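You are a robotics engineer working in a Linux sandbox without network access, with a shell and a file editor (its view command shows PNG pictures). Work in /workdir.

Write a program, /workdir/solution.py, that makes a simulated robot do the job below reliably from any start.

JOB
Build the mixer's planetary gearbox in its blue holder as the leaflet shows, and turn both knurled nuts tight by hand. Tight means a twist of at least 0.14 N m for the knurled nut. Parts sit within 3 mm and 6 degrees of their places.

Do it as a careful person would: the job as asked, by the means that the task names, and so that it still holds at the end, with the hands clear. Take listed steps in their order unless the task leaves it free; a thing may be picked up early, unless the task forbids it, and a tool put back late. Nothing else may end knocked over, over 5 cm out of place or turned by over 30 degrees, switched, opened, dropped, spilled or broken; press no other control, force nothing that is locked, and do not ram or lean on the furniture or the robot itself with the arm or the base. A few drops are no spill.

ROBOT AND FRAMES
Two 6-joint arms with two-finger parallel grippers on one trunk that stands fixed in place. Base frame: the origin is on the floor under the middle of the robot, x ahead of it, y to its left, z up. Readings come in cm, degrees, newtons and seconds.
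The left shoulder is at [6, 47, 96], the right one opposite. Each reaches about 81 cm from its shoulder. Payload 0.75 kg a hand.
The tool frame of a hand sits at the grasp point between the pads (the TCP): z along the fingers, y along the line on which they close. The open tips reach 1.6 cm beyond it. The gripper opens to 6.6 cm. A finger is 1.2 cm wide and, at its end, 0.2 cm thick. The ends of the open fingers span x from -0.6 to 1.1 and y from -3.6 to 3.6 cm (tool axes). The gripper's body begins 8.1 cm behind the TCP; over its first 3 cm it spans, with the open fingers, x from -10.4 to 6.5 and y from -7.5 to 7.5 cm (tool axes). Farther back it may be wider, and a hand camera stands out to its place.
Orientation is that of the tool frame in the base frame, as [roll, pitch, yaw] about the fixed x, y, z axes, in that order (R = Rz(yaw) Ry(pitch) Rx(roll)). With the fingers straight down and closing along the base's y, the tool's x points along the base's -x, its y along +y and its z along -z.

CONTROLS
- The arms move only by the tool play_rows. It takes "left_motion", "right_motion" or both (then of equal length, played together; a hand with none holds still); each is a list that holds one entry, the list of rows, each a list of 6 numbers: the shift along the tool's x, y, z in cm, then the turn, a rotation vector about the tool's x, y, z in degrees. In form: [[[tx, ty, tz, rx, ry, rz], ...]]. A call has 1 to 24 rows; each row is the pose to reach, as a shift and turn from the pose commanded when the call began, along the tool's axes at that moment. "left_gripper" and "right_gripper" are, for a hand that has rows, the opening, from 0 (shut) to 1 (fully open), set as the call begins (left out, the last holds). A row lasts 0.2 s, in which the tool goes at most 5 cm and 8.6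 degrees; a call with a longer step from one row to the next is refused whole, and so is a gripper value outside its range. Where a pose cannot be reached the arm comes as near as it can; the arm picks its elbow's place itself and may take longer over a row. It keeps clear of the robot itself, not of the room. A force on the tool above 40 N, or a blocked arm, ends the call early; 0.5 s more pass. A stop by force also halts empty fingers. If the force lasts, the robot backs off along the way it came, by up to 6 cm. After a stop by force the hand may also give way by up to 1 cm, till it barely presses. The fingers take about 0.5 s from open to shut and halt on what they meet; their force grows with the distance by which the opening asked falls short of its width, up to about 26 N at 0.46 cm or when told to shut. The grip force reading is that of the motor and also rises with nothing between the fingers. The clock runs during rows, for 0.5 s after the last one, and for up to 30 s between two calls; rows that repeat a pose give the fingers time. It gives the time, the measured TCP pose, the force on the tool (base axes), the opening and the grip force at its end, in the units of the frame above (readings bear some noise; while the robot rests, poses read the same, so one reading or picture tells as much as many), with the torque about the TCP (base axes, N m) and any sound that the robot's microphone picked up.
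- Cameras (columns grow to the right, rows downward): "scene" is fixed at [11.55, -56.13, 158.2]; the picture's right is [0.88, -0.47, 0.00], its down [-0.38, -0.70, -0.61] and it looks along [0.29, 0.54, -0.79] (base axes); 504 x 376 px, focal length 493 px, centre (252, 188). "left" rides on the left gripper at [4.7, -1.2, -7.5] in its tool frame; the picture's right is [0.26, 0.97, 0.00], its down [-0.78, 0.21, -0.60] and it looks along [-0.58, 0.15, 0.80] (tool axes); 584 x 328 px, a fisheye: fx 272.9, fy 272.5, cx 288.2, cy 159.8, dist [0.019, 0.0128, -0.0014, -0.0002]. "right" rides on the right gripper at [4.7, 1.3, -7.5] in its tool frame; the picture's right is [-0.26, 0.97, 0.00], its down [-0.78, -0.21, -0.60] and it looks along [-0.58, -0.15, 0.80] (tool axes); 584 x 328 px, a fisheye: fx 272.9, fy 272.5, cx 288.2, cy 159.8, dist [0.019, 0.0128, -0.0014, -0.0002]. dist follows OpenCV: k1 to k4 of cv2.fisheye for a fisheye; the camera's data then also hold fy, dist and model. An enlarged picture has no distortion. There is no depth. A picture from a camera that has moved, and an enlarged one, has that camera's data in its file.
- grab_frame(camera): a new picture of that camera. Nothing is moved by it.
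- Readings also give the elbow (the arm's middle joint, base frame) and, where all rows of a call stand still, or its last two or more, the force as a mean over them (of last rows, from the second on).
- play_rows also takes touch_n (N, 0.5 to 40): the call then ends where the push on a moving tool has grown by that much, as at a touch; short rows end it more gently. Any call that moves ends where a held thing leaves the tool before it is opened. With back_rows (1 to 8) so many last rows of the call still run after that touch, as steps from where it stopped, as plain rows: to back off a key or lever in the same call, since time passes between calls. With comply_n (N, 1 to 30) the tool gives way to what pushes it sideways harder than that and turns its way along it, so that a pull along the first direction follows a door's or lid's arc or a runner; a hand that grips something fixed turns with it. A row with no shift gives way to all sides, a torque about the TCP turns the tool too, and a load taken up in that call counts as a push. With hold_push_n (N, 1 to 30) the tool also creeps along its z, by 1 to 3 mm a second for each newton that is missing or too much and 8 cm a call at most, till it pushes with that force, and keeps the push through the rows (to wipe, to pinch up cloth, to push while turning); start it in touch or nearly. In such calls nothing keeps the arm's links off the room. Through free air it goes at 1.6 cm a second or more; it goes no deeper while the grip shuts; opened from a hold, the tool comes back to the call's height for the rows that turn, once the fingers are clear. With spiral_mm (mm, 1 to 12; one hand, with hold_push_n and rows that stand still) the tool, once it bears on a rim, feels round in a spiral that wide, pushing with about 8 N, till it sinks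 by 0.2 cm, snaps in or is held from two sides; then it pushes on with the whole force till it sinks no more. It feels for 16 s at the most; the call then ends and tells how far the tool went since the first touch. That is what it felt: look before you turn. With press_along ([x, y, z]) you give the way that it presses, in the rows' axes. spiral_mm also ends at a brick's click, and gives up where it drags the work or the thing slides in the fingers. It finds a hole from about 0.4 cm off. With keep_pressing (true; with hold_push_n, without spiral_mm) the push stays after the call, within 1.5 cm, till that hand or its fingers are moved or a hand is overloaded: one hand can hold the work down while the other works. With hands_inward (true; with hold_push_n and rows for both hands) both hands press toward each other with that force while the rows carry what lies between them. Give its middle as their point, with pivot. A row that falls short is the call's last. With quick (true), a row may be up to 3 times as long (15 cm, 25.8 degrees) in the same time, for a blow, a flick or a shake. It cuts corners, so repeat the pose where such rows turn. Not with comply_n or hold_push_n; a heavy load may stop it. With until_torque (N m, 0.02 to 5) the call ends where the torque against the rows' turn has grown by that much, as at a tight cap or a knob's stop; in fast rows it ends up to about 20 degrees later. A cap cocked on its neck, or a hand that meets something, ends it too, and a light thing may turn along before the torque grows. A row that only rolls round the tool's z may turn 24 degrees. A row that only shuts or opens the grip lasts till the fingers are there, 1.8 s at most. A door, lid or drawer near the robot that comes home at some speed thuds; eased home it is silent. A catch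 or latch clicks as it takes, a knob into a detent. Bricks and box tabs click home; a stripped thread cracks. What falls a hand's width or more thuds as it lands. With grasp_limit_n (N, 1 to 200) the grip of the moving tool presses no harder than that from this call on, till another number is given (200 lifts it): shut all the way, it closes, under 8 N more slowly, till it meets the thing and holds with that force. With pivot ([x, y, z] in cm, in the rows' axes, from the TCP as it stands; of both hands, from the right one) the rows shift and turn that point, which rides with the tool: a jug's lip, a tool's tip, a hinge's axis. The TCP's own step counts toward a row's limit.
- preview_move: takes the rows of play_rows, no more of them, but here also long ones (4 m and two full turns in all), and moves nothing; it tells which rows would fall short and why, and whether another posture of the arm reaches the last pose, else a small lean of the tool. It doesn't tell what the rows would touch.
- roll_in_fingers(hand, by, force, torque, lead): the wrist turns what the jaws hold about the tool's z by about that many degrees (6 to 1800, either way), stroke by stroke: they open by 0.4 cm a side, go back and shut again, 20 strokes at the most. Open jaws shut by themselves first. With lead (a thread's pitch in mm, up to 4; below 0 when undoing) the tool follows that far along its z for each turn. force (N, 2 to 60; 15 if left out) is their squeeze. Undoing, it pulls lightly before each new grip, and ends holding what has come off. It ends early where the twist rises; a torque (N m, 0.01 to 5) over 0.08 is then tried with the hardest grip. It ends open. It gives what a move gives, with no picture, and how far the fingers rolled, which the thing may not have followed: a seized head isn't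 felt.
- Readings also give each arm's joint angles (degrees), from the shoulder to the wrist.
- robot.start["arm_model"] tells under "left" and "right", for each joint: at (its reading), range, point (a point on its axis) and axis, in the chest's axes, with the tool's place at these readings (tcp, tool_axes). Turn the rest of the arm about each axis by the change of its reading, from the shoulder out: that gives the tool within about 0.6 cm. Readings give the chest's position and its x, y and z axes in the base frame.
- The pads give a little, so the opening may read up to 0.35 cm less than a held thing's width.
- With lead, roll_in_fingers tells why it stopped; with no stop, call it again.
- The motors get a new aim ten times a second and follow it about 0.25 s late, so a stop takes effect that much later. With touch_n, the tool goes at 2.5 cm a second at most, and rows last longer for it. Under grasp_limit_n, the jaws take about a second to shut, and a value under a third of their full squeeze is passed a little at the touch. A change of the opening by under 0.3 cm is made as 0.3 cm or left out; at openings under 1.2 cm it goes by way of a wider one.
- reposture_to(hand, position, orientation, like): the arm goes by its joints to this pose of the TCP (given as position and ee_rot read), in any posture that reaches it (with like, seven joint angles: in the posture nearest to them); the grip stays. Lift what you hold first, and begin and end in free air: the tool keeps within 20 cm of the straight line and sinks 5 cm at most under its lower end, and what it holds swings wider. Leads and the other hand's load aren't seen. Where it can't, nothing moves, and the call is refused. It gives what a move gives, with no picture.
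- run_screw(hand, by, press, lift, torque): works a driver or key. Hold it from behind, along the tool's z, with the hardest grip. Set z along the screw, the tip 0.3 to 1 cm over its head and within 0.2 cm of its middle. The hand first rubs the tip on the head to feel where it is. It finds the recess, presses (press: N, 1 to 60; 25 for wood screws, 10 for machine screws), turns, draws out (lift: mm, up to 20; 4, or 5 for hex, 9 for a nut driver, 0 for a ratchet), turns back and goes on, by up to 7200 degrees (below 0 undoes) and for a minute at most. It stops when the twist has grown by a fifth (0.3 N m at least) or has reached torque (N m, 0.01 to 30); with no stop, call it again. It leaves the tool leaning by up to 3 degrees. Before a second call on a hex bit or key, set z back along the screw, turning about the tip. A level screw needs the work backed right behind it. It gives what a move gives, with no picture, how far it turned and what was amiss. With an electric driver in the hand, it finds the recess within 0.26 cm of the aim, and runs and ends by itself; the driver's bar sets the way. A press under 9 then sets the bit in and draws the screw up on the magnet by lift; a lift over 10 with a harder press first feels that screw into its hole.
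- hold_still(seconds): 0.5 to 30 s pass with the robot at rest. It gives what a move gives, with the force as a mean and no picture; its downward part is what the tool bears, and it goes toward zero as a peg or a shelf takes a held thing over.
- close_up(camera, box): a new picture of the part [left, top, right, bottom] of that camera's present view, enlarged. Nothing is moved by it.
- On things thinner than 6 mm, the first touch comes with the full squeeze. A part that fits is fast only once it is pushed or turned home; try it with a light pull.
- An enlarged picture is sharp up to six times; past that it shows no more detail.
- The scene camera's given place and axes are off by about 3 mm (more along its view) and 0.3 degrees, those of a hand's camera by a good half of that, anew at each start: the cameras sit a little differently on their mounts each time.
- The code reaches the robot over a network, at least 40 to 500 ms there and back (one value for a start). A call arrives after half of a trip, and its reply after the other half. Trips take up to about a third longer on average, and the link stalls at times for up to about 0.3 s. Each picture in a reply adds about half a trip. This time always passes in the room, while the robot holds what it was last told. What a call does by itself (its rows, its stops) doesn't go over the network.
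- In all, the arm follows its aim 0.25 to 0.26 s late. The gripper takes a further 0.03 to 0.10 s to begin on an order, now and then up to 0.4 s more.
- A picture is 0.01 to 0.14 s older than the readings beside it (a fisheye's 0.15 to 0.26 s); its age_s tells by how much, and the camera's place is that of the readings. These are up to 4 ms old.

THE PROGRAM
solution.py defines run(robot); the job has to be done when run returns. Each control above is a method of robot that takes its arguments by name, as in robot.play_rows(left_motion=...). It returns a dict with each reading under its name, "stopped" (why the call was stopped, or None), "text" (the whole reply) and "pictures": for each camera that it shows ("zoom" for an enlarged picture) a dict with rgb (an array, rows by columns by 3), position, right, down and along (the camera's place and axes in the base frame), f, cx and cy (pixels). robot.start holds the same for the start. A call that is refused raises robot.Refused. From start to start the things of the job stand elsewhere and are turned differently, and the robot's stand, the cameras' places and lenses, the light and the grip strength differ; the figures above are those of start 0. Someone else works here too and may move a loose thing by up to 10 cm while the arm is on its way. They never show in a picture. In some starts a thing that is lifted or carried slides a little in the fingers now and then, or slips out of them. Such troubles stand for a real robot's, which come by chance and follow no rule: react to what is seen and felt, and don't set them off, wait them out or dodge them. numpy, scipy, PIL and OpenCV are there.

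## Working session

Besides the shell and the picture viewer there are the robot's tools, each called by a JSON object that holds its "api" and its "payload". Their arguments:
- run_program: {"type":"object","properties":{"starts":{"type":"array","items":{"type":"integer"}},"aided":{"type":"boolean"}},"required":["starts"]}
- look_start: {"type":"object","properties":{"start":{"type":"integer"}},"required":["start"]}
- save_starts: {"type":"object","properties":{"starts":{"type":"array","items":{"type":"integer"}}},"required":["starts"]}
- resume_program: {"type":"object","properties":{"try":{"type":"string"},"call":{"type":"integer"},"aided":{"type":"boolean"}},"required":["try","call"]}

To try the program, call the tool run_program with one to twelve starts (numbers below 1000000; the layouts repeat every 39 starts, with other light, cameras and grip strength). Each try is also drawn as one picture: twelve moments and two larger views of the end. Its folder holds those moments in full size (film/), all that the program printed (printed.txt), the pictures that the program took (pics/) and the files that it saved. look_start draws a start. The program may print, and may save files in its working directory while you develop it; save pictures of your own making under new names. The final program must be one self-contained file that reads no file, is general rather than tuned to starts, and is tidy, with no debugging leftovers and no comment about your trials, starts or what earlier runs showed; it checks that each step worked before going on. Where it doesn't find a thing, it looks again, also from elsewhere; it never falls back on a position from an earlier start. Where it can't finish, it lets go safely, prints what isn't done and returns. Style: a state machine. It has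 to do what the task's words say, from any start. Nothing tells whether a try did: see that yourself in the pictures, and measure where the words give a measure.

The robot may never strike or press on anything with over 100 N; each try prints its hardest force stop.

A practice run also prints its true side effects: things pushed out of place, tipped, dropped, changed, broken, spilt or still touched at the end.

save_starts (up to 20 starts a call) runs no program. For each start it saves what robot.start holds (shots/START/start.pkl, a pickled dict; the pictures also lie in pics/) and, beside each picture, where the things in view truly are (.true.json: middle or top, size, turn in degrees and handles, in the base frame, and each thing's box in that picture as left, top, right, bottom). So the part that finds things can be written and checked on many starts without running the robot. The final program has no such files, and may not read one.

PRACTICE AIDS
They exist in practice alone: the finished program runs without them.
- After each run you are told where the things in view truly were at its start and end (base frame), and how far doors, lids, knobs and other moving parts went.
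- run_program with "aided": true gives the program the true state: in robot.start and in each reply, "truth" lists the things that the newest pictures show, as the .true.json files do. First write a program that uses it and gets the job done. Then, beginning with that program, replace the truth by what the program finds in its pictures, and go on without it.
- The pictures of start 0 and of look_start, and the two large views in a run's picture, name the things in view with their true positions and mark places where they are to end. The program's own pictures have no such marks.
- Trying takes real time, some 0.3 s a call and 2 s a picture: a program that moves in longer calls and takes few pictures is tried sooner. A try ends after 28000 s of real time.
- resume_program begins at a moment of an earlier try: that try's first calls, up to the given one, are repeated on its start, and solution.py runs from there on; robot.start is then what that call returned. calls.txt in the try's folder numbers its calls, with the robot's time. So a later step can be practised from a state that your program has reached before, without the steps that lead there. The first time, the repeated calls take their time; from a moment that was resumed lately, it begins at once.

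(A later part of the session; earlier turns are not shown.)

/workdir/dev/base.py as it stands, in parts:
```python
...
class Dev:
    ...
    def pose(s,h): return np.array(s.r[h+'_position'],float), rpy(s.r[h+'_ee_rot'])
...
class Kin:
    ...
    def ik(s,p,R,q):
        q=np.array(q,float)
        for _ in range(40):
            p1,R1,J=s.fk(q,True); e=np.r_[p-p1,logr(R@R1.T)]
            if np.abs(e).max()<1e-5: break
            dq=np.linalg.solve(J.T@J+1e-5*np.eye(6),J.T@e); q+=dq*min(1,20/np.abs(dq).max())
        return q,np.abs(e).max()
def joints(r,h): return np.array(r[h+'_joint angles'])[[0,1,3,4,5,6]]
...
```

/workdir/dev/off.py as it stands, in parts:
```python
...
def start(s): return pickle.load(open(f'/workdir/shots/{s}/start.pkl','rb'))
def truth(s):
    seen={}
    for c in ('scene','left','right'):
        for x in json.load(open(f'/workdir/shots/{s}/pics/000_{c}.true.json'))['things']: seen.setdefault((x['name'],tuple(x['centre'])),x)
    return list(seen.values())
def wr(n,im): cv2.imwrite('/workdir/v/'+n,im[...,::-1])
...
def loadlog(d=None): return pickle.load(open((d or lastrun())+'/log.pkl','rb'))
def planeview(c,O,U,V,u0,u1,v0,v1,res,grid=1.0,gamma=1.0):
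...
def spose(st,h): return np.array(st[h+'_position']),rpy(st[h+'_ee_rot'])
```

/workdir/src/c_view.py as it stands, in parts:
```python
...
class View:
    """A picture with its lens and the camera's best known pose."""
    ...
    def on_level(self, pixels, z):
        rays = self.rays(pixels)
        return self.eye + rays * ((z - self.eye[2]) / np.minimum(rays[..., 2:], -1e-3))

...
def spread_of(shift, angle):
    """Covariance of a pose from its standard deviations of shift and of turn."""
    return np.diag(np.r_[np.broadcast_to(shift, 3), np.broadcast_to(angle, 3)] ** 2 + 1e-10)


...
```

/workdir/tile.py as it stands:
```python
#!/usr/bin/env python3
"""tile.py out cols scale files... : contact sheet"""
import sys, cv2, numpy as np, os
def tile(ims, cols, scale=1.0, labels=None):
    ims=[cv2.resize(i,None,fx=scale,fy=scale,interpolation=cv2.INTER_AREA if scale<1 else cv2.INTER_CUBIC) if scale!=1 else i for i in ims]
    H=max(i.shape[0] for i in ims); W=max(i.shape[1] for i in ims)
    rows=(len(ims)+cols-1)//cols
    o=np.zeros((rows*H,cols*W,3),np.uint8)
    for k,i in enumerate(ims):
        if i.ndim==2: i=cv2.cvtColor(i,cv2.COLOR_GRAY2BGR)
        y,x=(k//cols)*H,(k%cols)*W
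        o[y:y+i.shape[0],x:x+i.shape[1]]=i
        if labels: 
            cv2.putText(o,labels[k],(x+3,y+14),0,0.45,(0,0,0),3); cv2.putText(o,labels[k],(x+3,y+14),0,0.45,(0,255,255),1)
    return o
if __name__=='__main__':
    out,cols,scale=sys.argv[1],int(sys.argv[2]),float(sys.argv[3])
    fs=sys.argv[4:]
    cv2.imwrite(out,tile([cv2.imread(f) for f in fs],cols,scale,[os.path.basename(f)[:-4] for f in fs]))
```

```bash
cd /workdir; cat dev/base.py dev/off.py dev/lib.py dev/e5.py
```

```text
import numpy as np, cv2, pickle, time
from scipy.spatial.transform import Rotation as Rot
np.set_printoptions(precision=3, suppress=True, linewidth=200)
def rpy(r): return Rot.from_euler('xyz', r, degrees=True).as_matrix()
def rotv(v): return Rot.from_rotvec(np.asarray(v,float), degrees=True).as_matrix()
def logr(R): return Rot.from_matrix(R).as_rotvec(degrees=True)
DOWN=np.diag([-1.,1,-1])
def down(yaw=0): return rotv([0,0,yaw])@DOWN
class Dev:
    def __init__(s, robot):
        s.robot=robot; s.r=robot.start; s.log=[]
        s.cmd={h:s.pose(h) for h in ('left','right')}
        s.t0=time.time()
    def pose(s,h): return np.array(s.r[h+'_position'],float), rpy(s.r[h+'_ee_rot'])
    def call(s,name,tag=None,**k):
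        t=time.time()
        r=getattr(s.robot,name)(**k)
        if 'left_position' in r: s.r=r
        s.log.append(dict(name=name,tag=tag,args=k,r=dict(r),state={a:b for a,b in s.r.items() if a!='pictures'},dt=time.time()-t,cmd=dict(s.cmd)))
        return r
    def rows(s,h,p,R,step=3.0,turn=7.0,n=None):
        p0,R0=s.cmd[h]
        d=R0.T@(np.asarray(p,float)-p0); w=logr(R0.T@R)
        n=n or max(1,int(np.ceil(max(np.linalg.norm(d)/step,np.linalg.norm(w)/turn))))
        return [[*map(float,d*(i+1)/n),*map(float,w*(i+1)/n)] for i in range(n)]
    def move(s,h,p,R=None,grip=None,step=3.0,hold=0,tag=None,**k):
        R=s.cmd[h][1] if R is None else R
        rows=s.rows(h,p,R,step)
        if len(rows)+hold>24:
            p0,R0=s.cmd[h]
            s.move(h,(p0+p)/2,R0@rotv(logr(R0.T@R)/2),grip,step,**k)
            return s.move(h,p,R,None,step,hold,tag,**k)
        rows+=[rows[-1]]*hold
        a={h+'_motion':[rows]}
        if grip is not None: a[h+'_gripper']=grip
        s.cmd[h]=(np.array(p,float),R)
        r=s.call('play_rows',tag,**a,**k)
        if r['stopped']: print('STOPPED',r['stopped'])
        return r
    def show(s,h,msg=''):
        p,R=s.pose(h); pc,Rc=s.cmd[h]
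        print(msg,'t',s.r['time_s'],'p',p,'err',p-pc,'rerr',logr(R@Rc.T),'F',s.r[h+'_wrist_force'],'T',s.r[h+'_wrist_torque'],'o',s.r[h+'_opening'],s.r[h+'_finger_force'])
    def grab(s,cam,tag=None): return s.call('grab_frame',tag,camera=cam)['pictures'][cam]
    def zoom(s,cam,box,tag=None):
        W,H=(504,376) if cam=='scene' else (584,328)
        box=np.clip(box,0,[W,H,W,H])
        return s.call('close_up',tag,camera=cam,box=[float(b) for b in box])['pictures']['zoom']
    def save(s): pickle.dump(dict(start=dict(s.robot.start),log=s.log),open('log.pkl','wb'))
def project(c,P):
    d=np.asarray(P,float)-c['position']; x,y,z=d@c['right'],d@c['down'],d@c['along']
    if c.get('model')=='fisheye':
        r=np.hypot(x,y)+1e-12; th=np.arctan2(r,z); k=c['dist']; t2=th*th
        td=th*(1+t2*(k[0]+t2*(k[1]+t2*(k[2]+t2*k[3]))))
        return np.stack([c['cx']+c['f']*td*x/r,c['cy']+c['fy']*td*y/r],-1)
    return np.stack([c['cx']+c['f']*x/z,c['cy']+c.get('fy',c['f'])*y/z],-1)
class Kin:
    def __init__(s,start,h):
        m=start['arm_model'][h]; keep=[0,1,3,4,5,6]
        s.c=np.array(start['chest position'],float)
        s.at=np.array(m['at'])[keep]; s.rng=np.array(m['range'])[keep]
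        s.pt=np.array(m['point'])[keep]+s.c; s.ax=np.array(m['axis'])[keep]; s.ax/=np.linalg.norm(s.ax,axis=1)[:,None]
        s.p0=np.array(m['tcp'])+s.c; s.R0=Rot.from_matrix(np.array(m['tool_axes']).T).as_matrix()
        Rr=rpy(start[h+'_ee_rot'])
        if np.linalg.norm(logr(s.R0.T@Rr.T.T))>np.linalg.norm(logr(s.R0@Rr)): s.R0=s.R0.T
    def fk(s,q,jac=False):
        R=np.eye(3); t=np.zeros(3); A=[]; P=[]
        Rs=Rot.from_rotvec(s.ax*(np.asarray(q)-s.at)[:,None],degrees=True).as_matrix()
        for i in range(6):
            A.append(R@s.ax[i]); P.append(R@s.pt[i]+t)
            t=t+R@(s.pt[i]-Rs[i]@s.pt[i]); R=R@Rs[i]
        p=R@s.p0+t; R=R@s.R0
        if not jac: return p,R
        A=np.array(A); P=np.array(P)
        return p,R,np.vstack([np.cross(A,p-P).T*np.pi/180,A.T])
    def ik(s,p,R,q):
        q=np.array(q,float)
        for _ in range(40):
            p1,R1,J=s.fk(q,True); e=np.r_[p-p1,logr(R@R1.T)]
            if np.abs(e).max()<1e-5: break
            dq=np.linalg.solve(J.T@J+1e-5*np.eye(6),J.T@e); q+=dq*min(1,20/np.abs(dq).max())
        return q,np.abs(e).max()
def joints(r,h): return np.array(r[h+'_joint angles'])[[0,1,3,4,5,6]]
def leanR(az,lean,flip=False):
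    """fingers point outward along azimuth az, lean from the vertical"""
    R=rotv([0,0,az])@rotv([0,-lean,0])@DOWN
    return R@rotv([0,0,180]) if flip else R
def eul(R): return [float(v) for v in Rot.from_matrix(R).as_euler('xyz',degrees=True)]
def repost(d,h,p,R,**k):
    try:
        r=d.call('reposture_to',hand=h,position=[float(v) for v in p],orientation=eul(R),**k)
    except d.robot.Refused as e:
        print('refused',e); return None
    d.cmd[h]=(np.array(p,float),R); d.log[-1]['cmd']=dict(d.cmd); return r
def extra(r): return [l for l in r['text'].split('\n') if not l.startswith(('left_','right_','chest','time_s'))]
def ik_closed(K,h,p,R):
    """elbow-up, wrist not flipped; returns q or None"""
    sg=-1 if h=='left' else 1
    sh=K.pt[1]; w=np.asarray(p)-20.0*R[:,2]-sh
    az=np.degrees(np.arctan2(w[1],w[0])); r=np.hypot(w[0],w[1]); D=np.hypot(r,w[2])
    a,b=30.59,30.0
    if D>a+b-0.02: return None
    el=180-np.degrees(np.arccos((a*a+b*b-D*D)/(2*a*b)))
    up=np.degrees(np.arctan2(r,w[2])-np.arccos((a*a+D*D-b*b)/(2*a*D)))
    q=np.array([sg*az,up-11.23,el+11.23,0,0,0.])
    F=rotv([0,0,az])@rotv([0,q[1]+q[2],0])
    M=F.T@R
    e=Rot.from_matrix(M).as_euler('ZYZ',degrees=True)
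    if abs(e[0])>90: e=np.array([(e[0]+360)%360-180,-e[1],(e[2]+360)%360-180])
    q[3:]=[sg*e[0],e[1],sg*e[2]]
    return q
def jmove(d,h,p,R,grip=None,step=3.0,turn=7.0,tag=None,hold=0):
    K=d.K[h]; p0,R0=d.cmd[h]
    q0=ik_closed(K,h,p0,R0); q1=ik_closed(K,h,p,R)
    assert q1 is not None,('reach',p)
    n=1
    while True:
        T=[(p0,R0)]+[K.fk(q0+(q1-q0)*(i+1)/n) for i in range(n-1)]+[(np.array(p,float),R)]
        m=max(max(np.linalg.norm(a[0]-b[0])/step,np.linalg.norm(logr(a[1].T@b[1]))/turn) for a,b in zip(T,T[1:]))
        if m<=1: break
        n=int(n*m)+1
    T=T[1:]+[T[-1]]*hold
    while T:
        C,T=T[:20],T[20:]; p0,R0=d.cmd[h]
        a={h+'_motion':[[[*map(float,R0.T@(pp-p0)),*map(float,logr(R0.T@RR))] for pp,RR in C]]}
        if grip is not None: a[h+'_gripper']=grip
        d.cmd[h]=C[-1]
        r=d.call('play_rows',tag,**a)
        e=[x for x in extra(r) if 'joints allow' not in x]
        if e or r['stopped']: print('!!',r['stopped'],e)
    return r
def dev(robot):
    d=Dev(robot); d.K={h:Kin(robot.start,h) for h in ('left','right')}; return d
CAMP={'left':np.array([4.7,-1.2,-7.5]),'right':np.array([4.7,1.3,-7.5])}
def camof(d,h):
    c0=d.robot.start['pictures'][h]; p0,R0=np.array(d.robot.start[h+'_position']),rpy(d.robot.start[h+'_ee_rot'])
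    p,R=d.pose(h); M=R@R0.T; c={k:v for k,v in c0.items() if k!='rgb'}
    c['position']=p+M@(c0['position']-p0)
    for k in ('right','down','along'): c[k]=M@c0[k]
    return c
def lookpose(h,T,az,lean,flip,dist):
    R=leanR(az,lean,flip); v=np.array([0.25,0,1.6])-CAMP[h]; v/=np.linalg.norm(v)
    return np.asarray(T)-R@(CAMP[h]+v*dist),R
def radial(h,T): return np.degrees(np.arctan2(T[1]-(47 if h=='left' else -47),T[0]-6))
def zoomat(d,h,T,half,tag):
    u=project(camof(d,h),T); return d.zoom(h,[u[0]-half,u[1]-half,u[0]+half,u[1]+half],tag)
OFF1={'left':np.array([-2.43,0.46,-1.85,2.99,3.69,-1.87]),'right':np.array([1.16,0.31,0.11,-2.54,-2.7,-1.42])}
def tomotor(d,h,p,R):
    q=ik_closed(d.K[h],h,p,R)
    return None if q is None else d.K[h].fk(q-OFF1[h])
def truecam(d,h):
    K=d.K[h]; p,R=d.pose(h); q,_=K.ik(p,R,joints(d.r,h)); p1,R1=K.fk(q+OFF1[h]); c=camof(d,h); M=R1@R.T
    c['position']=p1+M@(c['position']-p)
    for k in ('right','down','along'): c[k]=M@c[k]
    return c
import sys; sys.path.insert(0,'/workdir'); sys.path.insert(0,'/workdir/dev')
from base import *
from tile import tile
import json, glob
def ortho(c,z,x0,x1,y0,y1,res):
    xs=np.arange(x1,x0,-res); ys=np.arange(y1,y0,-res)
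    P=np.stack(np.broadcast_arrays(xs[:,None],ys[None,:],np.full((1,1),z)),-1)
    uv=project(c,P).astype(np.float32)-0.5
    return cv2.remap(c['rgb'],uv[...,0],uv[...,1],cv2.INTER_LINEAR)
def start(s): return pickle.load(open(f'/workdir/shots/{s}/start.pkl','rb'))
def truth(s):
    seen={}
    for c in ('scene','left','right'):
        for x in json.load(open(f'/workdir/shots/{s}/pics/000_{c}.true.json'))['things']: seen.setdefault((x['name'],tuple(x['centre'])),x)
    return list(seen.values())
def wr(n,im): cv2.imwrite('/workdir/v/'+n,im[...,::-1])
def lastrun(k=1): return sorted(glob.glob('/workdir/runs/*'),key=lambda d:int(d.split('/')[-1].split('_')[0]))[-k]
def loadlog(d=None): return pickle.load(open((d or lastrun())+'/log.pkl','rb'))
def planeview(c,O,U,V,u0,u1,v0,v1,res,grid=1.0,gamma=1.0):
    us=np.arange(u0,u1,res); vs=np.arange(v1,v0,-res)
    P=np.asarray(O)+us[None,:,None]*np.asarray(U)+vs[:,None,None]*np.asarray(V)
    uv=project(c,P).astype(np.float32)-0.5
    im=cv2.remap(c['rgb'],uv[...,0],uv[...,1],cv2.INTER_CUBIC)
    im=(255*(im/255.)**gamma).astype(np.uint8)
    if grid:
        o=im.copy()
        for u in np.arange(np.ceil(u0/grid),u1/grid)*grid:
            x=int(round((u-u0)/res)); cv2.line(o,(x,0),(x,len(vs)),(255,0,0) if abs(u)<1e-6 else (0,0,255),1); cv2.putText(im,'%g'%round(u,2),(x+1,12),0,.4,(255,255,0))
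        for v in np.arange(np.ceil(v0/grid),v1/grid)*grid:
            y=int(round((v1-v)/res)); cv2.line(o,(0,y),(len(us),y),(255,0,0) if abs(v)<1e-6 else (0,0,255),1); cv2.putText(im,'%g'%round(v,2),(0,y-1),0,.4,(255,255,0))
        im=cv2.addWeighted(im,.7,o,.3,0)
    return im
def pics(L): return {l['tag']:(list(l['r']['pictures'].values())[0],l['state']) for l in L if l['r']['pictures']}
def spose(st,h): return np.array(st[h+'_position']),rpy(st[h+'_ee_rot'])
import sys,glob,pickle,json,os; sys.path.insert(0,'/workdir'); sys.path.insert(0,'/workdir/dev')
from off import *
for _f in sorted(glob.glob('/workdir/src/*.py')): exec(compile(open(_f).read(),_f,'exec'))
def draw(view,bodies,others=(),z=1.0,col=(255,0,0),im=None,gamma=.8):
    if im is None:
        im=cv2.resize((255*(view.rgb/255.)**gamma).astype(np.uint8),None,fx=z,fy=z,interpolation=cv2.INTER_CUBIC)
    _,px,_=view.edges(bodies,others)
    for u in (px+.5)*z-.5: cv2.circle(im,tuple(np.round(u*16).astype(int)),12,col,-1,cv2.LINE_AA,4)
    return im
def shapefit(build,par,free,obs,prior,rounds=4,verbose=True):
    """obs: list of [view, frame]; fits the free parameters of build(par) and each frame"""
    par=dict(par)
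    for it in range(rounds):
        sh=build(par); n=len(free); A=np.eye(n)*4; b=np.zeros(n); ms=[]
        sp=sh.spacing
        for o in obs:
            v,T=o
            f=fit([v],[(sh,T)],T[:3,3],prior,reach=.15 if it<2 else .08); o[1]=T=f.motion@T; ms.append(f.match)
            eye=carry(inverse(T),v.eye); L,_=sh.edges(eye); pts,px,nr=v.edges([(sh,T)])
            if len(pts)<10: continue
            from scipy.spatial import cKDTree
            idx=cKDTree(carry(T,L)).query(pts)[1]
            Jp=np.zeros((len(pts),n))
            for k,name in enumerate(free):
                for e in (1e-4,-1e-4):
                    L2,_=build({**par,name:par[name]+e}).edges(eye)
                    if len(L2)==len(L): Jp[:,k]=((v.project(carry(T,L2[idx]))-px)*nr).sum(1)/e; break
            Jc=np.einsum('nk,nkj->nj',nr,pixel_rates(v,pts,T[:3,3]))
            w=int(max(3,(.1 if it<rounds-3 else .04)*v.scale(T[:3,3])))
            pl,cl=v.steps_across(px,nr,w); lk=cl*np.exp(-.5*(pl/(w/2.5))**2); lk/=lk.sum(1,keepdims=True)+.2
            W=lk.sum(1); r=(lk*pl).sum(1)
            C=(Jc.T*W)@Jc+np.linalg.inv(prior)*4; B=(Jp.T*W)@Jc
            A+=(Jp.T*W)@Jp-B@np.linalg.solve(C,B.T); b+=Jp.T@r-B@np.linalg.solve(C,Jc.T@r)
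        dp=np.linalg.solve(A,b)
        for k,name in enumerate(free): par[name]+=dp[k]
    if verbose: print(' '.join(f'{k}={par[k]:.3f}' for k in free),'match %.2f'%np.mean(ms))
    return par
def run(robot):
    d=dev(robot)
    try:
        park={'left':[25,50,105],'right':[25,-55,105]}
        jmove(d,'left',park['left'],down())
        h='right'; K=d.K[h]
        repost(d,h,[35,-20,104],down())
        H=np.array([45.72,-4.36,74])
        R=leanR(45,33,True); tip=H+[0,-2.75,3.6]; p=tip-R@[.25,0,1.6]
        jmove(d,h,*tomotor(d,h,p+[0,0,6],R),grip=0)
        pm,Rm=tomotor(d,h,p+[0,0,2],R); jmove(d,h,pm,Rm)
        for i in range(8): d.move(h,pm,Rm,tag='zero')
        for i in range(4): d.call('hold_still',tag='hold',seconds=1)
        for i in range(4): d.move('left',*d.cmd['left'],tag='other')
        for i in range(6): d.move(h,pm,Rm,hold=9,tag='long')
        for i in range(22):
            d.move(h,pm-[0,0,.3*(i+1)],Rm,tag='press')
        d.grab('scene','pressed')
        d.move(h,pm+[0,0,6],Rm,tag='up'); d.move(h,pm,Rm,tag='dn')
        r=d.move(h,pm-[0,0,5],Rm,step=.3,touch_n=3,tag='touch'); print(extra(r))
        d.call('play_rows','after',right_motion=[[[0,0,0,0,0,0]]])
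        r=d.call('play_rows','push',right_motion=[[[0,0,0,0,0,0]]*10],hold_push_n=10,press_along=[float(v) for v in Rm.T@[0,0,-1]]); print(extra(r))
        d.call('play_rows','after',right_motion=[[[0,0,0,0,0,0]]])
        d.call('play_rows','after',right_motion=[[[*map(float,Rm.T@[0,0,4]),0,0,0]]])
        d.call('play_rows','after',right_motion=[[[*map(float,Rm.T@[0,0,4]),0,0,0]]])
        repost(d,h,pm+[0,0,12],Rm); d.move(h,*d.cmd[h],grip=1)
        parts=dict(gh=('left',35.1,2.9,76.5,8),lbb=('left',44.6,24.8,74.5,4),oc=('right',37.1,-40.6,77.5,7),bpc=('right',48.2,-28.5,77.3,5),mp=('right',51.2,-4.5,76,5),
          spg=('right',36.7,-24.3,74.6,3),bpg=('right',43.7,-13.8,74.5,3),kn=('right',42.4,-25,75,3),tbrg=('left',32.6,23.1,75,8),sbrg=('left',40.2,13.6,74.7,8),gec=('left',53.7,24.8,74.8,8),sbb=('right',58,-35.4,74.4,3))
        for h in ('right','left'):
          for flip,lean,daz in ((True,27,0),(False,5,20),(False,28,-30),(False,35,30)):
            for n,(hh,x,y,z,sz) in parts.items():
                if hh!=h: continue
                T=np.array([x,y,z]); ok=None
                for dl in (0,8,16,24):
                    az=radial(h,T)+daz*(1-dl/40)
                    for dist in np.arange(14,30):
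                        p,R=lookpose(h,T,az,lean+dl,flip,dist+(sz>6)*2)
                        if p[2]>(85.5 if h=='left' or n in('mp','oc','bpg') else 81): break
                    q=ik_closed(d.K[h],h,p,R)
                    if q is not None and q[2]>30 and abs(q[4])<100: ok=1; break
                if not ok: print('skip',n,flip,lean); continue
                if flip:
                    if abs(q[5])>165: p,R=lookpose(h,T,az+20,lean+dl,flip,dist+(sz>6)*2)
                    q=ik_closed(d.K[h],h,p,R)
                    if q is None or abs(q[5])>170: print('skip2',n); continue
                p0,R0=d.cmd[h]; jmove(d,h,[p0[0],p0[1],max(p0[2],92)],R0); 
                pm,Rm=tomotor(d,h,p,R); jmove(d,h,pm+[0,0,92-min(92,pm[2])],Rm); jmove(d,h,pm,Rm)
                c=truecam(d,h); u=project(c,T); half=max(46,273*(sz/2+1.2)/np.linalg.norm(c['position']-T))
                d.zoom(h,[u[0]-half,u[1]-half,u[0]+half,u[1]+half],f'{n}_{int(flip)}_{lean}'); d.log[-1]['cam']=c
          p0,R0=d.cmd[h]; jmove(d,h,[p0[0],p0[1],max(p0[2],95)],R0); jmove(d,h,park[h],down())
        sc=robot.start['pictures']['scene']
        for n,(hh,x,y,z,sz) in parts.items():
            u=project(sc,[x,y,z]); d.zoom('scene',[u[0]-42,u[1]-31,u[0]+42,u[1]+31],f'{n}_sc')
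    finally: d.save()
```

View /workdir/start0/pics/000_scene.png

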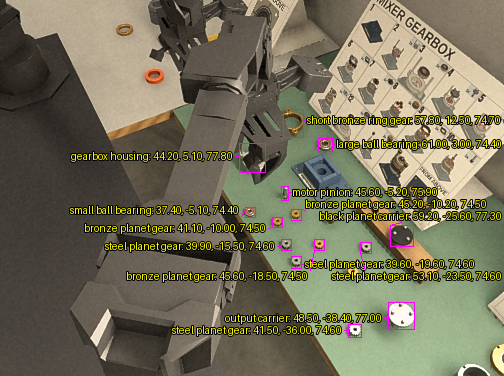

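```bash
cd /workdir; cat > /tmp/t.py <<'E'
exec(open('/workdir/dev/lib.py').read())
for s in (0,1):
    print('start',s)
    for x in truth(s): print('  ',x['name'],x['centre'],x.get('size'),x.get('turn',x.get('yaw')))
print(truth(1)[0])
for s in range(20):
    H=[x for x in truth(s) if 'holder' in x['name']]
    print(s,[(x['centre']) for x in H], [round(float(np.hypot(H[0]['centre'][0]-6,H[0]['centre'][1]-k*47)),1) for k in (1,-1)] if H else None, np.round(start(s)['chest position'],1), np.round(start(s)['pictures']['scene']['position']))
E
python3 /tmp/t.py; ls runs/010_start1; cat tile.py
```

```text
start 0
   gearbox housing [44.2, 5.1, 77.8] [8.1, 5.6, 7.5] -60.0
   large ball bearing [61.0, 3.0, 74.4] [3.2, 3.2, 0.9] 16.0
   output carrier [48.5, -38.4, 77.0] [4.3, 4.3, 6.0] 148.0
   black planet carrier [59.2, -25.6, 77.3] [4.3, 4.3, 2.6] -87.0
   motor pinion [45.6, -5.2, 75.9] [1.1, 1.1, 3.8] -52.0
   steel planet gear [39.9, -15.5, 74.6] [1.7, 1.7, 1.2] 39.0
   steel planet gear [39.6, -19.6, 74.6] [1.7, 1.7, 1.2] -122.0
   steel planet gear [53.1, -23.5, 74.6] [1.7, 1.7, 1.2] -108.0
   steel planet gear [41.5, -36.0, 74.6] [1.7, 1.7, 1.2] 80.0
   bronze planet gear [45.2, -10.2, 74.5] [1.7, 1.7, 0.9] -110.0
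   bronze planet gear [41.1, -10.0, 74.5] [1.7, 1.7, 0.9] -37.0
   bronze planet gear [45.6, -18.5, 74.5] [1.7, 1.7, 0.9] -70.0
   tall black ring gear [42.6, 21.2, 75.0] [8.1, 5.6, 2.0] 146.0
   short bronze ring gear [57.8, 12.5, 74.7] [8.1, 5.6, 1.4] -108.0
   gearbox end cover [64.3, 27.4, 74.8] [8.1, 5.6, 1.6] 60.0
   small ball bearing [37.4, -5.1, 74.4] [2.2, 2.2, 0.7] -64.0
start 1
   gearbox housing [35.1, 2.9, 77.8] [8.1, 5.6, 7.5] -102.0
   large ball bearing [44.6, 24.8, 74.4] [3.2, 3.2, 0.9] -134.0
   output carrier [37.1, -40.6, 77.0] [4.3, 4.3, 6.0] 153.0
   black planet carrier [48.2, -28.5, 77.3] [4.3, 4.3, 2.6] -90.0
   motor pinion [51.2, -4.5, 75.9] [1.1, 1.1, 3.8] 167.0
   steel planet gear [29.9, -7.4, 74.6] [1.7, 1.7, 1.2] -117.0
   steel planet gear [36.7, -24.3, 74.6] [1.7, 1.7, 1.2] 77.0
   steel planet gear [39.8, -32.7, 74.6] [1.7, 1.7, 1.2] -87.0
   steel planet gear [26.6, -16.4, 74.6] [1.7, 1.7, 1.2] -68.0
   bronze planet gear [36.6, -7.6, 74.5] [1.7, 1.7, 0.9] 61.0
   bronze planet gear [34.7, -11.9, 74.5] [1.7, 1.7, 0.9] -2.0
   bronze planet gear [43.7, -13.8, 74.5] [1.7, 1.7, 0.9] 20.0
   tall black ring gear [32.6, 23.1, 75.0] [8.1, 5.6, 2.0] -164.0
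   short bronze ring gear [40.2, 13.6, 74.7] [8.1, 5.6, 1.4] -173.0
   gearbox end cover [53.7, 24.8, 74.8] [8.1, 5.6, 1.6] 125.0
   small ball bearing [58.0, -35.4, 74.4] [2.2, 2.2, 0.7] 52.0
{'name': 'gearbox housing', 'centre': [35.1, 2.9, 77.8], 'size': [8.1, 5.6, 7.5], 'yaw': -102.0, 'tilt': 0, 'foot_top_z': [74.0, 81.5], 'box': [213, 150, 247, 175]}
0 [] None [-0.  0. 96.] [ 12. -56. 158.]
1 [] None [-0. -0. 96.] [  6.  -7. 179.]
2 [] None [-0. -0. 96.] [ 10.   3. 179.]
3 [] None [ 0.  0. 96.] [  9. -70. 118.]
4 [] None [ 0. -0. 96.] [  1.   5. 173.]
5 [] None [ 0. -0. 96.] [ -0. -95. 157.]
6 [] None [-0. -0. 96.] [  2. -16. 173.]
7 [] None [ 0. -0. 96.] [ 16.  71. 134.]
8 [] None [ 0. -0. 96.] [ 14. -69. 143.]
9 [] None [-0.  0. 96.] [  4. -77. 120.]
10 [] None [ 0.  0. 96.] [ 15.  66. 136.]
11 [] None [ 0. -0. 96.] [ -1.  -4. 179.]
12 [] None [ 0. -0. 96.] [-15. -51. 143.]
13 [] None [ 0.  0. 96.] [ 25.  63. 152.]
14 [] None [-0. -0. 96.] [ 10.  85. 135.]
15 [] None [-0.  0. 96.] [ 16. -69. 141.]
16 [] None [ 0.  0. 96.] [  4. -78. 113.]
17 [] None [-0.  0. 96.] [ 12.  -8. 180.]
18 [] None [ 0. -0. 96.] [  7. -77. 115.]
19 [] None [-0. -0. 96.] [ -7. -77. 135.]
calls.txt
film
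film.png
log.pkl
pics
printed.txt
solution.py
#!/usr/bin/env python3
"""tile.py out cols scale files... : contact sheet"""
import sys, cv2, numpy as np, os
def tile(ims, cols, scale=1.0, labels=None):
    ims=[cv2.resize(i,None,fx=scale,fy=scale,interpolation=cv2.INTER_AREA if scale<1 else cv2.INTER_CUBIC) if scale!=1 else i for i in ims]
    H=max(i.shape[0] for i in ims); W=max(i.shape[1] for i in ims)
    rows=(len(ims)+cols-1)//cols
    o=np.zeros((rows*H,cols*W,3),np.uint8)
    for k,i in enumerate(ims):
        if i.ndim==2: i=cv2.cvtColor(i,cv2.COLOR_GRAY2BGR)
        y,x=(k//cols)*H,(k%cols)*W
        o[y:y+i.shape[0],x:x+i.shape[1]]=i
        if labels: 
            cv2.putText(o,labels[k],(x+3,y+14),0,0.45,(0,0,0),3); cv2.putText(o,labels[k],(x+3,y+14),0,0.45,(0,255,255),1)
    return o
if __name__=='__main__':
    out,cols,scale=sys.argv[1],int(sys.argv[2]),float(sys.argv[3])
    fs=sys.argv[4:]
    cv2.imwrite(out,tile([cv2.imread(f) for f in fs],cols,scale,[os.path.basename(f)[:-4] for f in fs]))
```

```bash
cd /workdir; cat dev/e4.py; cat > /tmp/t.py <<'E'
exec(open('/workdir/dev/lib.py').read())
D=loadlog('runs/009_start1'); S=D['start']; h='right'; K=Kin(S,h)
print(S['arm_model'][h]); print(S['arm_model']['left']['range'],S['arm_model']['left']['axis'])
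c=S['pictures']['right']; print({k:v for k,v in c.items() if k!='rgb'})
pr=None;n=0
for l in D['log']:
    if l['name']!='play_rows': continue
    st=l['state']; q,_=K.ik(*spose(st,h),joints(st,h)); qc,_=K.ik(*l['cmd'][h],q)
    n+=1
    if pr is not None and 6<n<50: print(l['tag'],'dc',np.round(qc-pr[0],2),'dq',np.round(q-pr[1],2),'lag',np.round(qc-q,2))
    pr=(qc,q)
E
python3 /tmp/t.py
```

```text
def run(robot):
    d=dev(robot)
    try:
        park={'left':[25,50,105],'right':[25,-55,105]}
        jmove(d,'left',park['left'],down())
        h='right'; K=d.K[h]
        H=np.array([45.7,-4.35,76.5])
        r=repost(d,h,[35,-20,104],down()); 
        if r: print(extra(r)); d.show(h,'repost')
        p,R=lookpose(h,H,45,33,True,17)
        jmove(d,h,p,R); q0=ik_closed(K,h,p,R); print(p,q0)
        def goq(qs,tag,**k):
            p0,R0=d.cmd[h]; T=[K.fk(q) for q in qs]; d.cmd[h]=T[-1]
            d.call('play_rows',**{h+'_motion':[[[*map(float,R0.T@(pp-p0)),*map(float,logr(R0.T@RR))] for pp,RR in T]]},**k)
            if tag: zoomat(d,h,H,105,tag); d.log[-1]['q']=np.array(qs[-1])
        goq([q0-1.5],None); goq([q0],'s')
        for j in range(6):
            st=[.1,.2,.25,.3,.3,.3][j]; q=q0.copy()
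            for i,sg in enumerate([1]*5+[-1]*14+[1]*9):
                q[j]+=sg*st; goq([q.copy()],f'j{j}_{i}')
        rng=np.random.default_rng(0)
        for i in range(16):
            b=np.array([1.2,2,2,2,2,2])*[1,1,-1,1,1,1]; q=q0+(rng.normal(0,.15,6) if i>=6 else 0)
            goq([q-b*.5,q-b,q-b,q-b]+[q-b*t for t in (.75,.5,.3,.15,.05,0)],f'rep_{i}')
        d.call('hold_still',seconds=10); zoomat(d,h,H,105,'rep_wait'); d.log[-1]['q']=q
    finally: d.save()
{'at': [40.35, 6.24, 0.0, 80.17, 0.06, 94.48, 40.19], 'range': [[-175.0, 175.0], [-104.0, 70.0], [0.0, 0.0], [2.0, 178.0], [-175.0, 175.0], [-105.0, 126.0], [-175.0, 175.0]], 'point': [[6.0, -47.0, -4.8], [6.0, -47.0, 0.0], [6.0, -47.0, 0.0], [13.0, -41.06, 29.18], [28.21, -28.13, 30.43], [35.81, -21.67, 31.06], [35.68, -21.77, 20.58]], 'axis': [[0.0, 0.0, 1.0], [-0.6474, 0.7621, 0.0], [0.0, 0.0, 0.0], [-0.6474, 0.7621, 0.0], [0.7606, 0.6461, 0.0627], [-0.6475, 0.7621, 0.001], [-0.0125, -0.0092, -0.9999]], 'slides': [False, False, False, False, False, False, False], 'tcp': [35.57, -21.86, 11.08], 'tool_axes': [[-0.9999, -0.002, 0.0117], [-0.0021, 1.0, -0.0092], [-0.0117, -0.0092, -0.9999]]}
[[-175.0, 175.0], [-104.0, 70.0], [0.0, 0.0], [2.0, 178.0], [-175.0, 175.0], [-105.0, 126.0], [-175.0, 175.0]] [[0.0, 0.0, -1.0], [0.7932, 0.609, 0.0], [0.0, 0.0, 0.0], [0.7932, 0.609, 0.0], [-0.6085, 0.7926, -0.0396], [0.7932, 0.6089, -0.0018], [0.0117, -0.0122, 0.9999]]
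{'position': array([ 30.94, -20.48, 114.83]), 'right': array([ 0.254,  0.967, -0.011]), 'down': array([ 0.784, -0.199,  0.589]), 'along': array([ 0.567, -0.158, -0.808]), 'f': 272.9, 'cx': 288.2, 'cy': 159.8, 'fy': 272.5, 'dist': array([ 0.019,  0.013, -0.001, -0.   ]), 'model': 'fisheye', 'age_s': 0.193}
None dc [ 0.1 -0.   0.  -0.  -0.   0. ] dq [ 0.14 -0.01  0.06 -0.35 -0.04  0.53] lag [-0.06 -0.28 -0.46  1.36  0.24 -1.7 ]
None dc [ 0.1 -0.   0.  -0.  -0.   0. ] dq [ 0.14 -0.02  0.03 -0.21 -0.01  0.32] lag [-0.1  -0.26 -0.49  1.57  0.25 -2.02]
None dc [ 0.1  0.  -0.   0.   0.  -0. ] dq [ 0.05  0.04 -0.04  0.51  0.09 -0.6 ] lag [-0.05 -0.3  -0.45  1.06  0.16 -1.42]
None dc [ 0.1  0.   0.   0.  -0.  -0. ] dq [ 0.17 -0.05  0.11  0.16 -0.07 -0.09] lag [-0.12 -0.25 -0.56  0.9   0.23 -1.32]
None dc [-0.1 -0.   0.   0.  -0.  -0. ] dq [ 0.01  0.02  0.03 -0.02 -0.05  0.03] lag [-0.23 -0.28 -0.58  0.92  0.28 -1.35]
None dc [-0.1 -0.   0.  -0.  -0.   0. ] dq [ 0.02  0.03 -0.07  0.01  0.14 -0.16] lag [-0.35 -0.3  -0.52  0.9   0.14 -1.19]
None dc [-0.1  0.  -0.   0.   0.  -0. ] dq [-0.12  0.01  0.04  0.31 -0.05 -0.48] lag [-0.33 -0.31 -0.55  0.59  0.19 -0.71]
None dc [-0.1 -0.   0.  -0.  -0.   0. ] dq [-0.01  0.06 -0.03 -0.13  0.08  0.37] lag [-0.42 -0.37 -0.52  0.72  0.11 -1.08]
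None dc [-0.1  0.  -0.  -0.   0.   0. ] dq [-0.2  -0.01 -0.03  0.3   0.13 -0.45] lag [-0.32 -0.36 -0.48  0.42 -0.02 -0.63]
None dc [-0.1  0.  -0.   0.   0.  -0. ] dq [-0.16  0.06 -0.04  0.09 -0.02 -0.14] lag [-0.26 -0.42 -0.44  0.33  0.   -0.49]
None dc [-0.1 -0.   0.  -0.  -0.   0. ] dq [-0.07 -0.02 -0.03 -0.56  0.17  0.71] lag [-0.29 -0.4  -0.42  0.88 -0.17 -1.2 ]
None dc [-0.1 -0.   0.   0.   0.  -0. ] dq [-0.02  0.01  0.   -0.1  -0.01 -0.  ] lag [-0.37 -0.41 -0.42  0.99 -0.15 -1.2 ]
None dc [-0.1 -0.   0.   0.  -0.  -0. ] dq [-0.06  0.02  0.06 -0.19 -0.07  0.12] lag [-0.41 -0.43 -0.47  1.18 -0.08 -1.32]
None dc [-0.1  0.  -0.  -0.   0.   0. ] dq [-0.15 -0.    0.03  0.21 -0.03 -0.32] lag [-0.36 -0.43 -0.51  0.97 -0.05 -1.  ]
None dc [-0.1  0.   0.   0.  -0.  -0. ] dq [-0.11  0.02  0.01  0.15 -0.04 -0.23] lag [-0.35 -0.45 -0.52  0.82 -0.01 -0.77]
None dc [-0.1 -0.   0.   0.  -0.  -0. ] dq [ 0.04 -0.01 -0.03 -1.    0.07  1.22] lag [-0.49 -0.44 -0.48  1.83 -0.09 -1.99]
None dc [-0.1  0.  -0.  -0.   0.   0. ] dq [-0.1   0.01 -0.01  0.29 -0.   -0.44] lag [-0.49 -0.45 -0.47  1.54 -0.08 -1.55]
None dc [-0.1  0.  -0.  -0.   0.   0. ] dq [-0.26 -0.03  0.05  0.22 -0.03 -0.34] lag [-0.33 -0.42 -0.52  1.31 -0.05 -1.21]
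None dc [ 0.1  0.  -0.  -0.   0.  -0. ] dq [-0.    0.01  0.   -0.   -0.01  0.  ] lag [-0.23 -0.43 -0.52  1.32 -0.04 -1.21]
None dc [ 0.1 -0.   0.   0.  -0.  -0. ] dq [ 0.03  0.   -0.   -0.32  0.01  0.49] lag [-0.15 -0.43 -0.52  1.64 -0.05 -1.7 ]
None dc [ 0.1 -0.   0.   0.  -0.  -0. ] dq [ 0.02  0.01  0.   -0.03 -0.01  0.04] lag [-0.07 -0.44 -0.52  1.67 -0.04 -1.74]
None dc [ 0.1 -0.   0.   0.  -0.  -0. ] dq [ 0.23  0.04 -0.05 -0.32  0.02  0.5 ] lag [-0.2  -0.48 -0.47  1.99 -0.06 -2.24]
None dc [ 0.1  0.  -0.  -0.   0.   0. ] dq [ 0.06 -0.01  0.07  1.   -0.09 -1.21] lag [-0.16 -0.47 -0.54  0.99  0.03 -1.03]
None dc [ 0.1 -0.   0.   0.  -0.  -0. ] dq [ 0.02  0.01  0.   -0.05 -0.01  0.23] lag [-0.08 -0.48 -0.55  1.04  0.04 -1.26]
None dc [ 0.1 -0.   0.   0.  -0.  -0. ] dq [ 0.02  0.01  0.   -0.03 -0.01  0.04] lag [-0.   -0.49 -0.55  1.06  0.06 -1.3 ]
None dc [ 0.1 -0.   0.   0.  -0.  -0. ] dq [ 0.13  0.   -0.01 -0.18  0.01  0.27] lag [-0.03 -0.5  -0.54  1.24  0.05 -1.57]
None dc [ 0.1 -0.   0.   0.  -0.  -0. ] dq [ 0.26 -0.01  0.05 -0.37 -0.02  0.57] lag [-0.19 -0.48 -0.59  1.61  0.07 -2.13]
None dc [-0.   0.2 -0.  -0.   0.   0. ] dq [ 0.04  0.05 -0.08  0.67  0.11 -1.01] lag [-0.23 -0.33 -0.5   0.94 -0.05 -1.12]
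None dc [-0.   0.2 -0.  -0.   0.   0. ] dq [-0.02  0.11  0.    0.3  -0.03 -0.29] lag [-0.21 -0.25 -0.51  0.64 -0.02 -0.84]
None dc [-0.   0.2 -0.   0.   0.  -0. ] dq [ 0.    0.07  0.02 -0.03 -0.2   0.03] lag [-0.21 -0.12 -0.53  0.68  0.18 -0.87]
None dc [ 0.   0.2  0.  -0.  -0.   0. ] dq [ 0.02  0.24  0.02 -0.79  0.07  0.75] lag [-0.23 -0.16 -0.55  1.47  0.11 -1.62]
None dc [ 0.   0.2 -0.   0.   0.  -0. ] dq [-0.02  0.06 -0.03  0.05  0.08 -0.06] lag [-0.21 -0.01 -0.51  1.43  0.03 -1.56]
None dc [-0.  -0.2  0.  -0.  -0.   0. ] dq [ 0.    0.    0.09 -0.02 -0.09  0.02] lag [-0.21 -0.22 -0.6   1.44  0.13 -1.58]
None dc [ 0.  -0.2  0.  -0.  -0.   0. ] dq [ 0.04  0.01  0.02 -0.32 -0.03  0.33] lag [-0.25 -0.43 -0.63  1.77  0.15 -1.91]
None dc [-0.  -0.2  0.   0.  -0.  -0. ] dq [-0.03  0.    0.01  0.56 -0.13 -0.55] lag [-0.21 -0.64 -0.64  1.21  0.28 -1.37]
None dc [ 0.  -0.2  0.   0.  -0.  -0. ] dq [ 0.02  0.01 -0.01 -0.02  0.1   0.2 ] lag [-0.23 -0.84 -0.63  1.22  0.18 -1.57]
None dc [ 0.  -0.2  0.   0.  -0.  -0. ] dq [-0.    0.02 -0.1   0.08  0.38 -0.08] lag [-0.23 -1.06 -0.53  1.14 -0.2  -1.49]
None dc [-0.  -0.2 -0.  -0.   0.   0. ] dq [-0.    0.02 -0.27  0.06  0.35 -0.07] lag [-0.23 -1.28 -0.26  1.08 -0.55 -1.42]
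None dc [-0.  -0.2 -0.   0.   0.  -0. ] dq [ 0.04 -0.03  0.01 -0.31 -0.47  0.41] lag [-0.27 -1.45 -0.27  1.39 -0.07 -1.83]
None dc [-0.  -0.2  0.   0.  -0.  -0. ] dq [ 0.01 -0.   -0.02 -0.01  0.02  0.01] lag [-0.28 -1.65 -0.25  1.39 -0.1  -1.84]
None dc [-0.  -0.2  0.   0.  -0.  -0. ] dq [-0.01 -0.   -0.02  0.02  0.02 -0.02] lag [-0.27 -1.85 -0.23  1.38 -0.12 -1.82]
None dc [-0.  -0.2  0.   0.  -0.  -0. ] dq [-0.04 -0.03 -0.01  0.35  0.13 -0.37] lag [-0.22 -2.02 -0.22  1.02 -0.25 -1.45]
None dc [-0.  -0.2  0.   0.  -0.  -0. ] dq [-0.03 -0.05  0.09  0.02 -0.14 -0.05] lag [-0.19 -2.17 -0.3   1.   -0.11 -1.41]
```

```bash
cd /workdir; cat > /tmp/t.py <<'E'
exec(open('/workdir/dev/lib.py').read())
D=loadlog('runs/009_start1'); S=D['start']; h='right'; K=Kin(S,h)
n=0
for l in D['log']:
    if l['name']!='play_rows': continue
    st=l['state']; n+=1
    p,R=spose(st,h); q,_=K.ik(p,R,joints(st,h))
    if 6<n<26: print(joints(st,h),'ik',np.round(q,2),p,st[h+'_ee_rot'])
print(l['r']['text'])
D=loadlog('runs/010_start1')
for l in D['log']:
    if l['tag'] in('zero','hold','other','long'): st=l['state']; print(l['tag'],joints(st,h),st[h+'_position'],st[h+'_ee_rot'])
E
python3 /tmp/t.py
```

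```text
[  46.8   32.1   93.6   -3.5   21.8 -175.1] ik [  46.8    32.1    93.63   -3.6    21.79 -174.93] [44.72 -6.44 83.9 ] [179.8, -32.5, 44.7]
[  46.9   32.1   93.6   -3.6   21.8 -174.8] ik [  46.94   32.08   93.66   -3.8    21.79 -174.62] [44.63 -6.37 83.9 ] [179.8, -32.5, 44.7]
[  47.    32.1   93.7   -3.2   21.8 -175.3] ik [  47.     32.12   93.62   -3.3    21.87 -175.22] [44.54 -6.3  83.87] [179.9, -32.4, 44.9]
[  47.2   32.1   93.7   -3.2   21.8 -175.2] ik [  47.16   32.07   93.73   -3.13   21.81 -175.31] [44.38 -6.2  83.86] [180.0, -32.4, 45.0]
[  47.2   32.1   93.7   -3.2   21.8 -175.2] ik [  47.17   32.1    93.75   -3.15   21.75 -175.28] [44.37 -6.2  83.83] [180.0, -32.4, 45.0]
[  47.2   32.1   93.7   -3.    21.8 -175.6] ik [  47.19   32.12   93.69   -3.14   21.9  -175.45] [44.35 -6.19 83.82] [179.9, -32.3, 45.2]
[  47.1   32.1   93.7   -2.8   21.9 -176. ] ik [  47.07   32.13   93.72   -2.83   21.85 -175.92] [44.4  -6.25 83.8 ] [179.9, -32.3, 45.3]
[  47.1   32.2   93.7   -2.9   22.  -175.6] ik [  47.06   32.19   93.69   -2.96   21.93 -175.56] [44.41 -6.28 83.75] [-180.0, -32.2, 45.0]
[  46.9   32.2   93.7   -2.8   22.  -175.8] ik [  46.87   32.18   93.65   -2.65   22.06 -176.01] [44.51 -6.4  83.75] [-180.0, -32.1, 45.0]
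[  46.7   32.2   93.7   -2.6   22.  -176.1] ik [  46.7    32.24   93.61   -2.56   22.04 -176.14] [44.63 -6.49 83.72] [-180.0, -32.1, 44.9]
[  46.6   32.2   93.6   -3.2   22.1 -175.4] ik [  46.63   32.22   93.59   -3.12   22.2  -175.44] [44.72 -6.61 83.73] [179.9, -32.0, 44.6]
[  46.6   32.2   93.6   -3.4   22.1 -175.2] ik [  46.61   32.23   93.59   -3.23   22.19 -175.44] [44.74 -6.63 83.72] [179.8, -32.0, 44.7]
[  46.5   32.2   93.7   -3.3   22.1 -175.4] ik [  46.55   32.25   93.64   -3.41   22.12 -175.31] [44.79 -6.7  83.68] [179.7, -32.0, 44.7]
[  46.4   32.2   93.7   -3.2   22.1 -175.6] ik [  46.4    32.25   93.68   -3.2    22.08 -175.64] [44.87 -6.79 83.67] [179.7, -32.0, 44.7]
[  46.3   32.2   93.7   -3.1   22.1 -175.9] ik [  46.29   32.27   93.69   -3.06   22.05 -175.86] [44.93 -6.85 83.65] [179.7, -32.0, 44.7]
[  46.3   32.2   93.7   -3.9   22.1 -174.8] ik [  46.33   32.26   93.65   -4.06   22.12 -174.64] [45.   -6.91 83.67] [179.5, -32.0, 44.4]
[  46.2   32.3   93.6   -3.9   22.1 -174.9] ik [  46.23   32.27   93.64   -3.77   22.12 -175.08] [45.05 -6.95 83.67] [179.5, -32.0, 44.5]
[  46.    32.3   93.6   -3.6   22.1 -175.3] ik [  45.97   32.24   93.69   -3.55   22.09 -175.43] [45.2  -7.12 83.67] [179.5, -32.0, 44.4]
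[  46.    32.3   93.6   -3.6   22.1 -175.3] ik [  45.97   32.25   93.69   -3.55   22.07 -175.42] [45.2  -7.12 83.66] [179.5, -32.0, 44.4]
2.34 times; it has an f, cx and cy of its own
zero [  44.2   34.2   97.     0.7   18.7 -176.1] [44.9, -9.07, 80.37] [-177.2, -29.9, 38.9]
zero [  44.2   34.3   97.     0.7   18.7 -176.1] [44.89, -9.08, 80.34] [-177.2, -29.8, 38.9]
zero [  44.2   34.3   97.     0.7   18.7 -176.1] [44.88, -9.08, 80.33] [-177.2, -29.8, 38.9]
zero [  44.2   34.3   97.     0.7   18.7 -176.1] [44.9, -9.07, 80.31] [-177.2, -29.8, 39.0]
zero [  44.2   34.3   97.     0.7   18.7 -176.1] [44.89, -9.07, 80.29] [-177.2, -29.8, 39.0]
zero [  44.2   34.3   97.1    0.7   18.7 -176.1] [44.88, -9.08, 80.28] [-177.2, -29.8, 39.0]
zero [  44.2   34.3   97.1    0.7   18.7 -176.1] [44.88, -9.08, 80.26] [-177.2, -29.8, 39.0]
zero [  44.2   34.3   97.1    0.7   18.7 -176.1] [44.85, -9.09, 80.26] [-177.2, -29.7, 39.0]
hold [  44.2   34.3   97.1    0.7   18.7 -176.1] [44.84, -9.1, 80.23] [-177.2, -29.7, 39.0]
hold [  44.2   34.4   97.1    0.6   18.7 -176.1] [44.84, -9.12, 80.21] [-177.2, -29.7, 39.0]
hold [  44.2   34.4   97.1    0.6   18.6 -176.1] [44.83, -9.12, 80.19] [-177.2, -29.7, 39.0]
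hold [  44.2   34.4   97.1    0.6   18.6 -176.1] [44.82, -9.13, 80.16] [-177.2, -29.7, 39.0]
other [  44.2   34.4   97.2    0.6   18.6 -176.1] [44.82, -9.13, 80.16] [-177.2, -29.6, 39.0]
other [  44.2   34.4   97.2    0.6   18.6 -176.1] [44.82, -9.13, 80.15] [-177.2, -29.6, 39.0]
other [  44.2   34.4   97.2    0.6   18.6 -176.1] [44.81, -9.14, 80.14] [-177.2, -29.6, 39.0]
other [  44.2   34.4   97.2    0.6   18.6 -176.1] [44.81, -9.14, 80.13] [-177.2, -29.6, 39.0]
long [  44.2   34.5   97.2    0.6   18.6 -176.1] [44.79, -9.13, 80.07] [-177.2, -29.6, 39.0]
long [  44.2   34.5   97.2    0.4   18.6 -175.8] [44.8, -9.15, 80.05] [-177.3, -29.6, 38.9]
long [  44.2   34.5   97.2    0.1   18.5 -175.5] [44.81, -9.2, 80.02] [-177.3, -29.6, 38.9]
long [  44.2   34.5   97.3    0.1   18.5 -175.5] [44.79, -9.21, 80.0] [-177.3, -29.5, 38.9]
long [  44.2   34.5   97.3    0.1   18.5 -175.5] [44.78, -9.22, 79.97] [-177.4, -29.5, 38.9]
long [  44.3   34.6   97.3    0.1   18.5 -175.5] [44.77, -9.2, 79.95] [-177.4, -29.5, 38.9]
```

```bash
cd /workdir; cat > /tmp/t.py <<'E'
exec(open('/workdir/dev/lib.py').read())
ims=[];HH={}
for s in range(20):
    v=View(start(s)['pictures']['scene']); f=v.smooth+8
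    m=((f[...,2]>1.35*f[...,0])&(f[...,2]>1.08*f[...,1])).astype(np.uint8)
    n,lab,st,ce=cv2.connectedComponentsWithStats(m); best=(0,None)
    for k in range(1,n):
        if st[k,4]<40: continue
        P=v.on_level(ce[k],75.5)
        if abs(P[1])>25 or not 35<P[0]<62: continue
        T=pose([P[0],P[1],74]); r=fit([v],[(HOLDER,T)],T[:3,3],spread_of([3,3,.3],[.1,.1,1]),search=5,reach=.6)
        if r.match>best[0]: best=(r.match,r.motion@T)
    if best[1] is None: print(s,'none'); continue
    H=best[1][:3,3]; HH[s]=H; print(s,np.round(H,1),'%.2f'%best[0],end=' | ')
    if s in (0,1,2,4,6,11,13,17):
        ims.append(planeview(start(s)['pictures']['scene'],H,[0,-1,0],[1,0,0],-45,45,-36,30,.2,grid=10,gamma=.8))
wr('a.png',tile(ims,3)); pickle.dump(HH,open('/tmp/HH.pkl','wb'))
E
python3 /tmp/t.py
```

```text
0 none
1 [45.7 -4.4 74.1] 0.77 | 2 none
3 [50.3 11.3 74.2] 0.67 | 4 [45.5  5.7 74.1] 0.76 | 5 [45.6  1.2 74. ] 0.58 | 6 none
7 [50.   0.4 74.3] 0.83 | 8 [49.7  1.7 74.2] 0.76 | 9 [45.   0.4 73.9] 0.69 | 10 [54.9 -5.6 74.2] 0.84 | 11 none
12 [46.1  0.9 74.1] 0.72 | 13 [55.4  0.3 74.1] 0.79 | 14 none
15 [50.   5.6 74. ] 0.70 | 16 [45.   5.5 74.1] 0.68 | 17 [45.7 -4.  74.1] 0.38 | 18 [50.1  6.7 74.2] 0.67 | 19 [ 45.3 -10.2  73.9] 0.73 | 
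```

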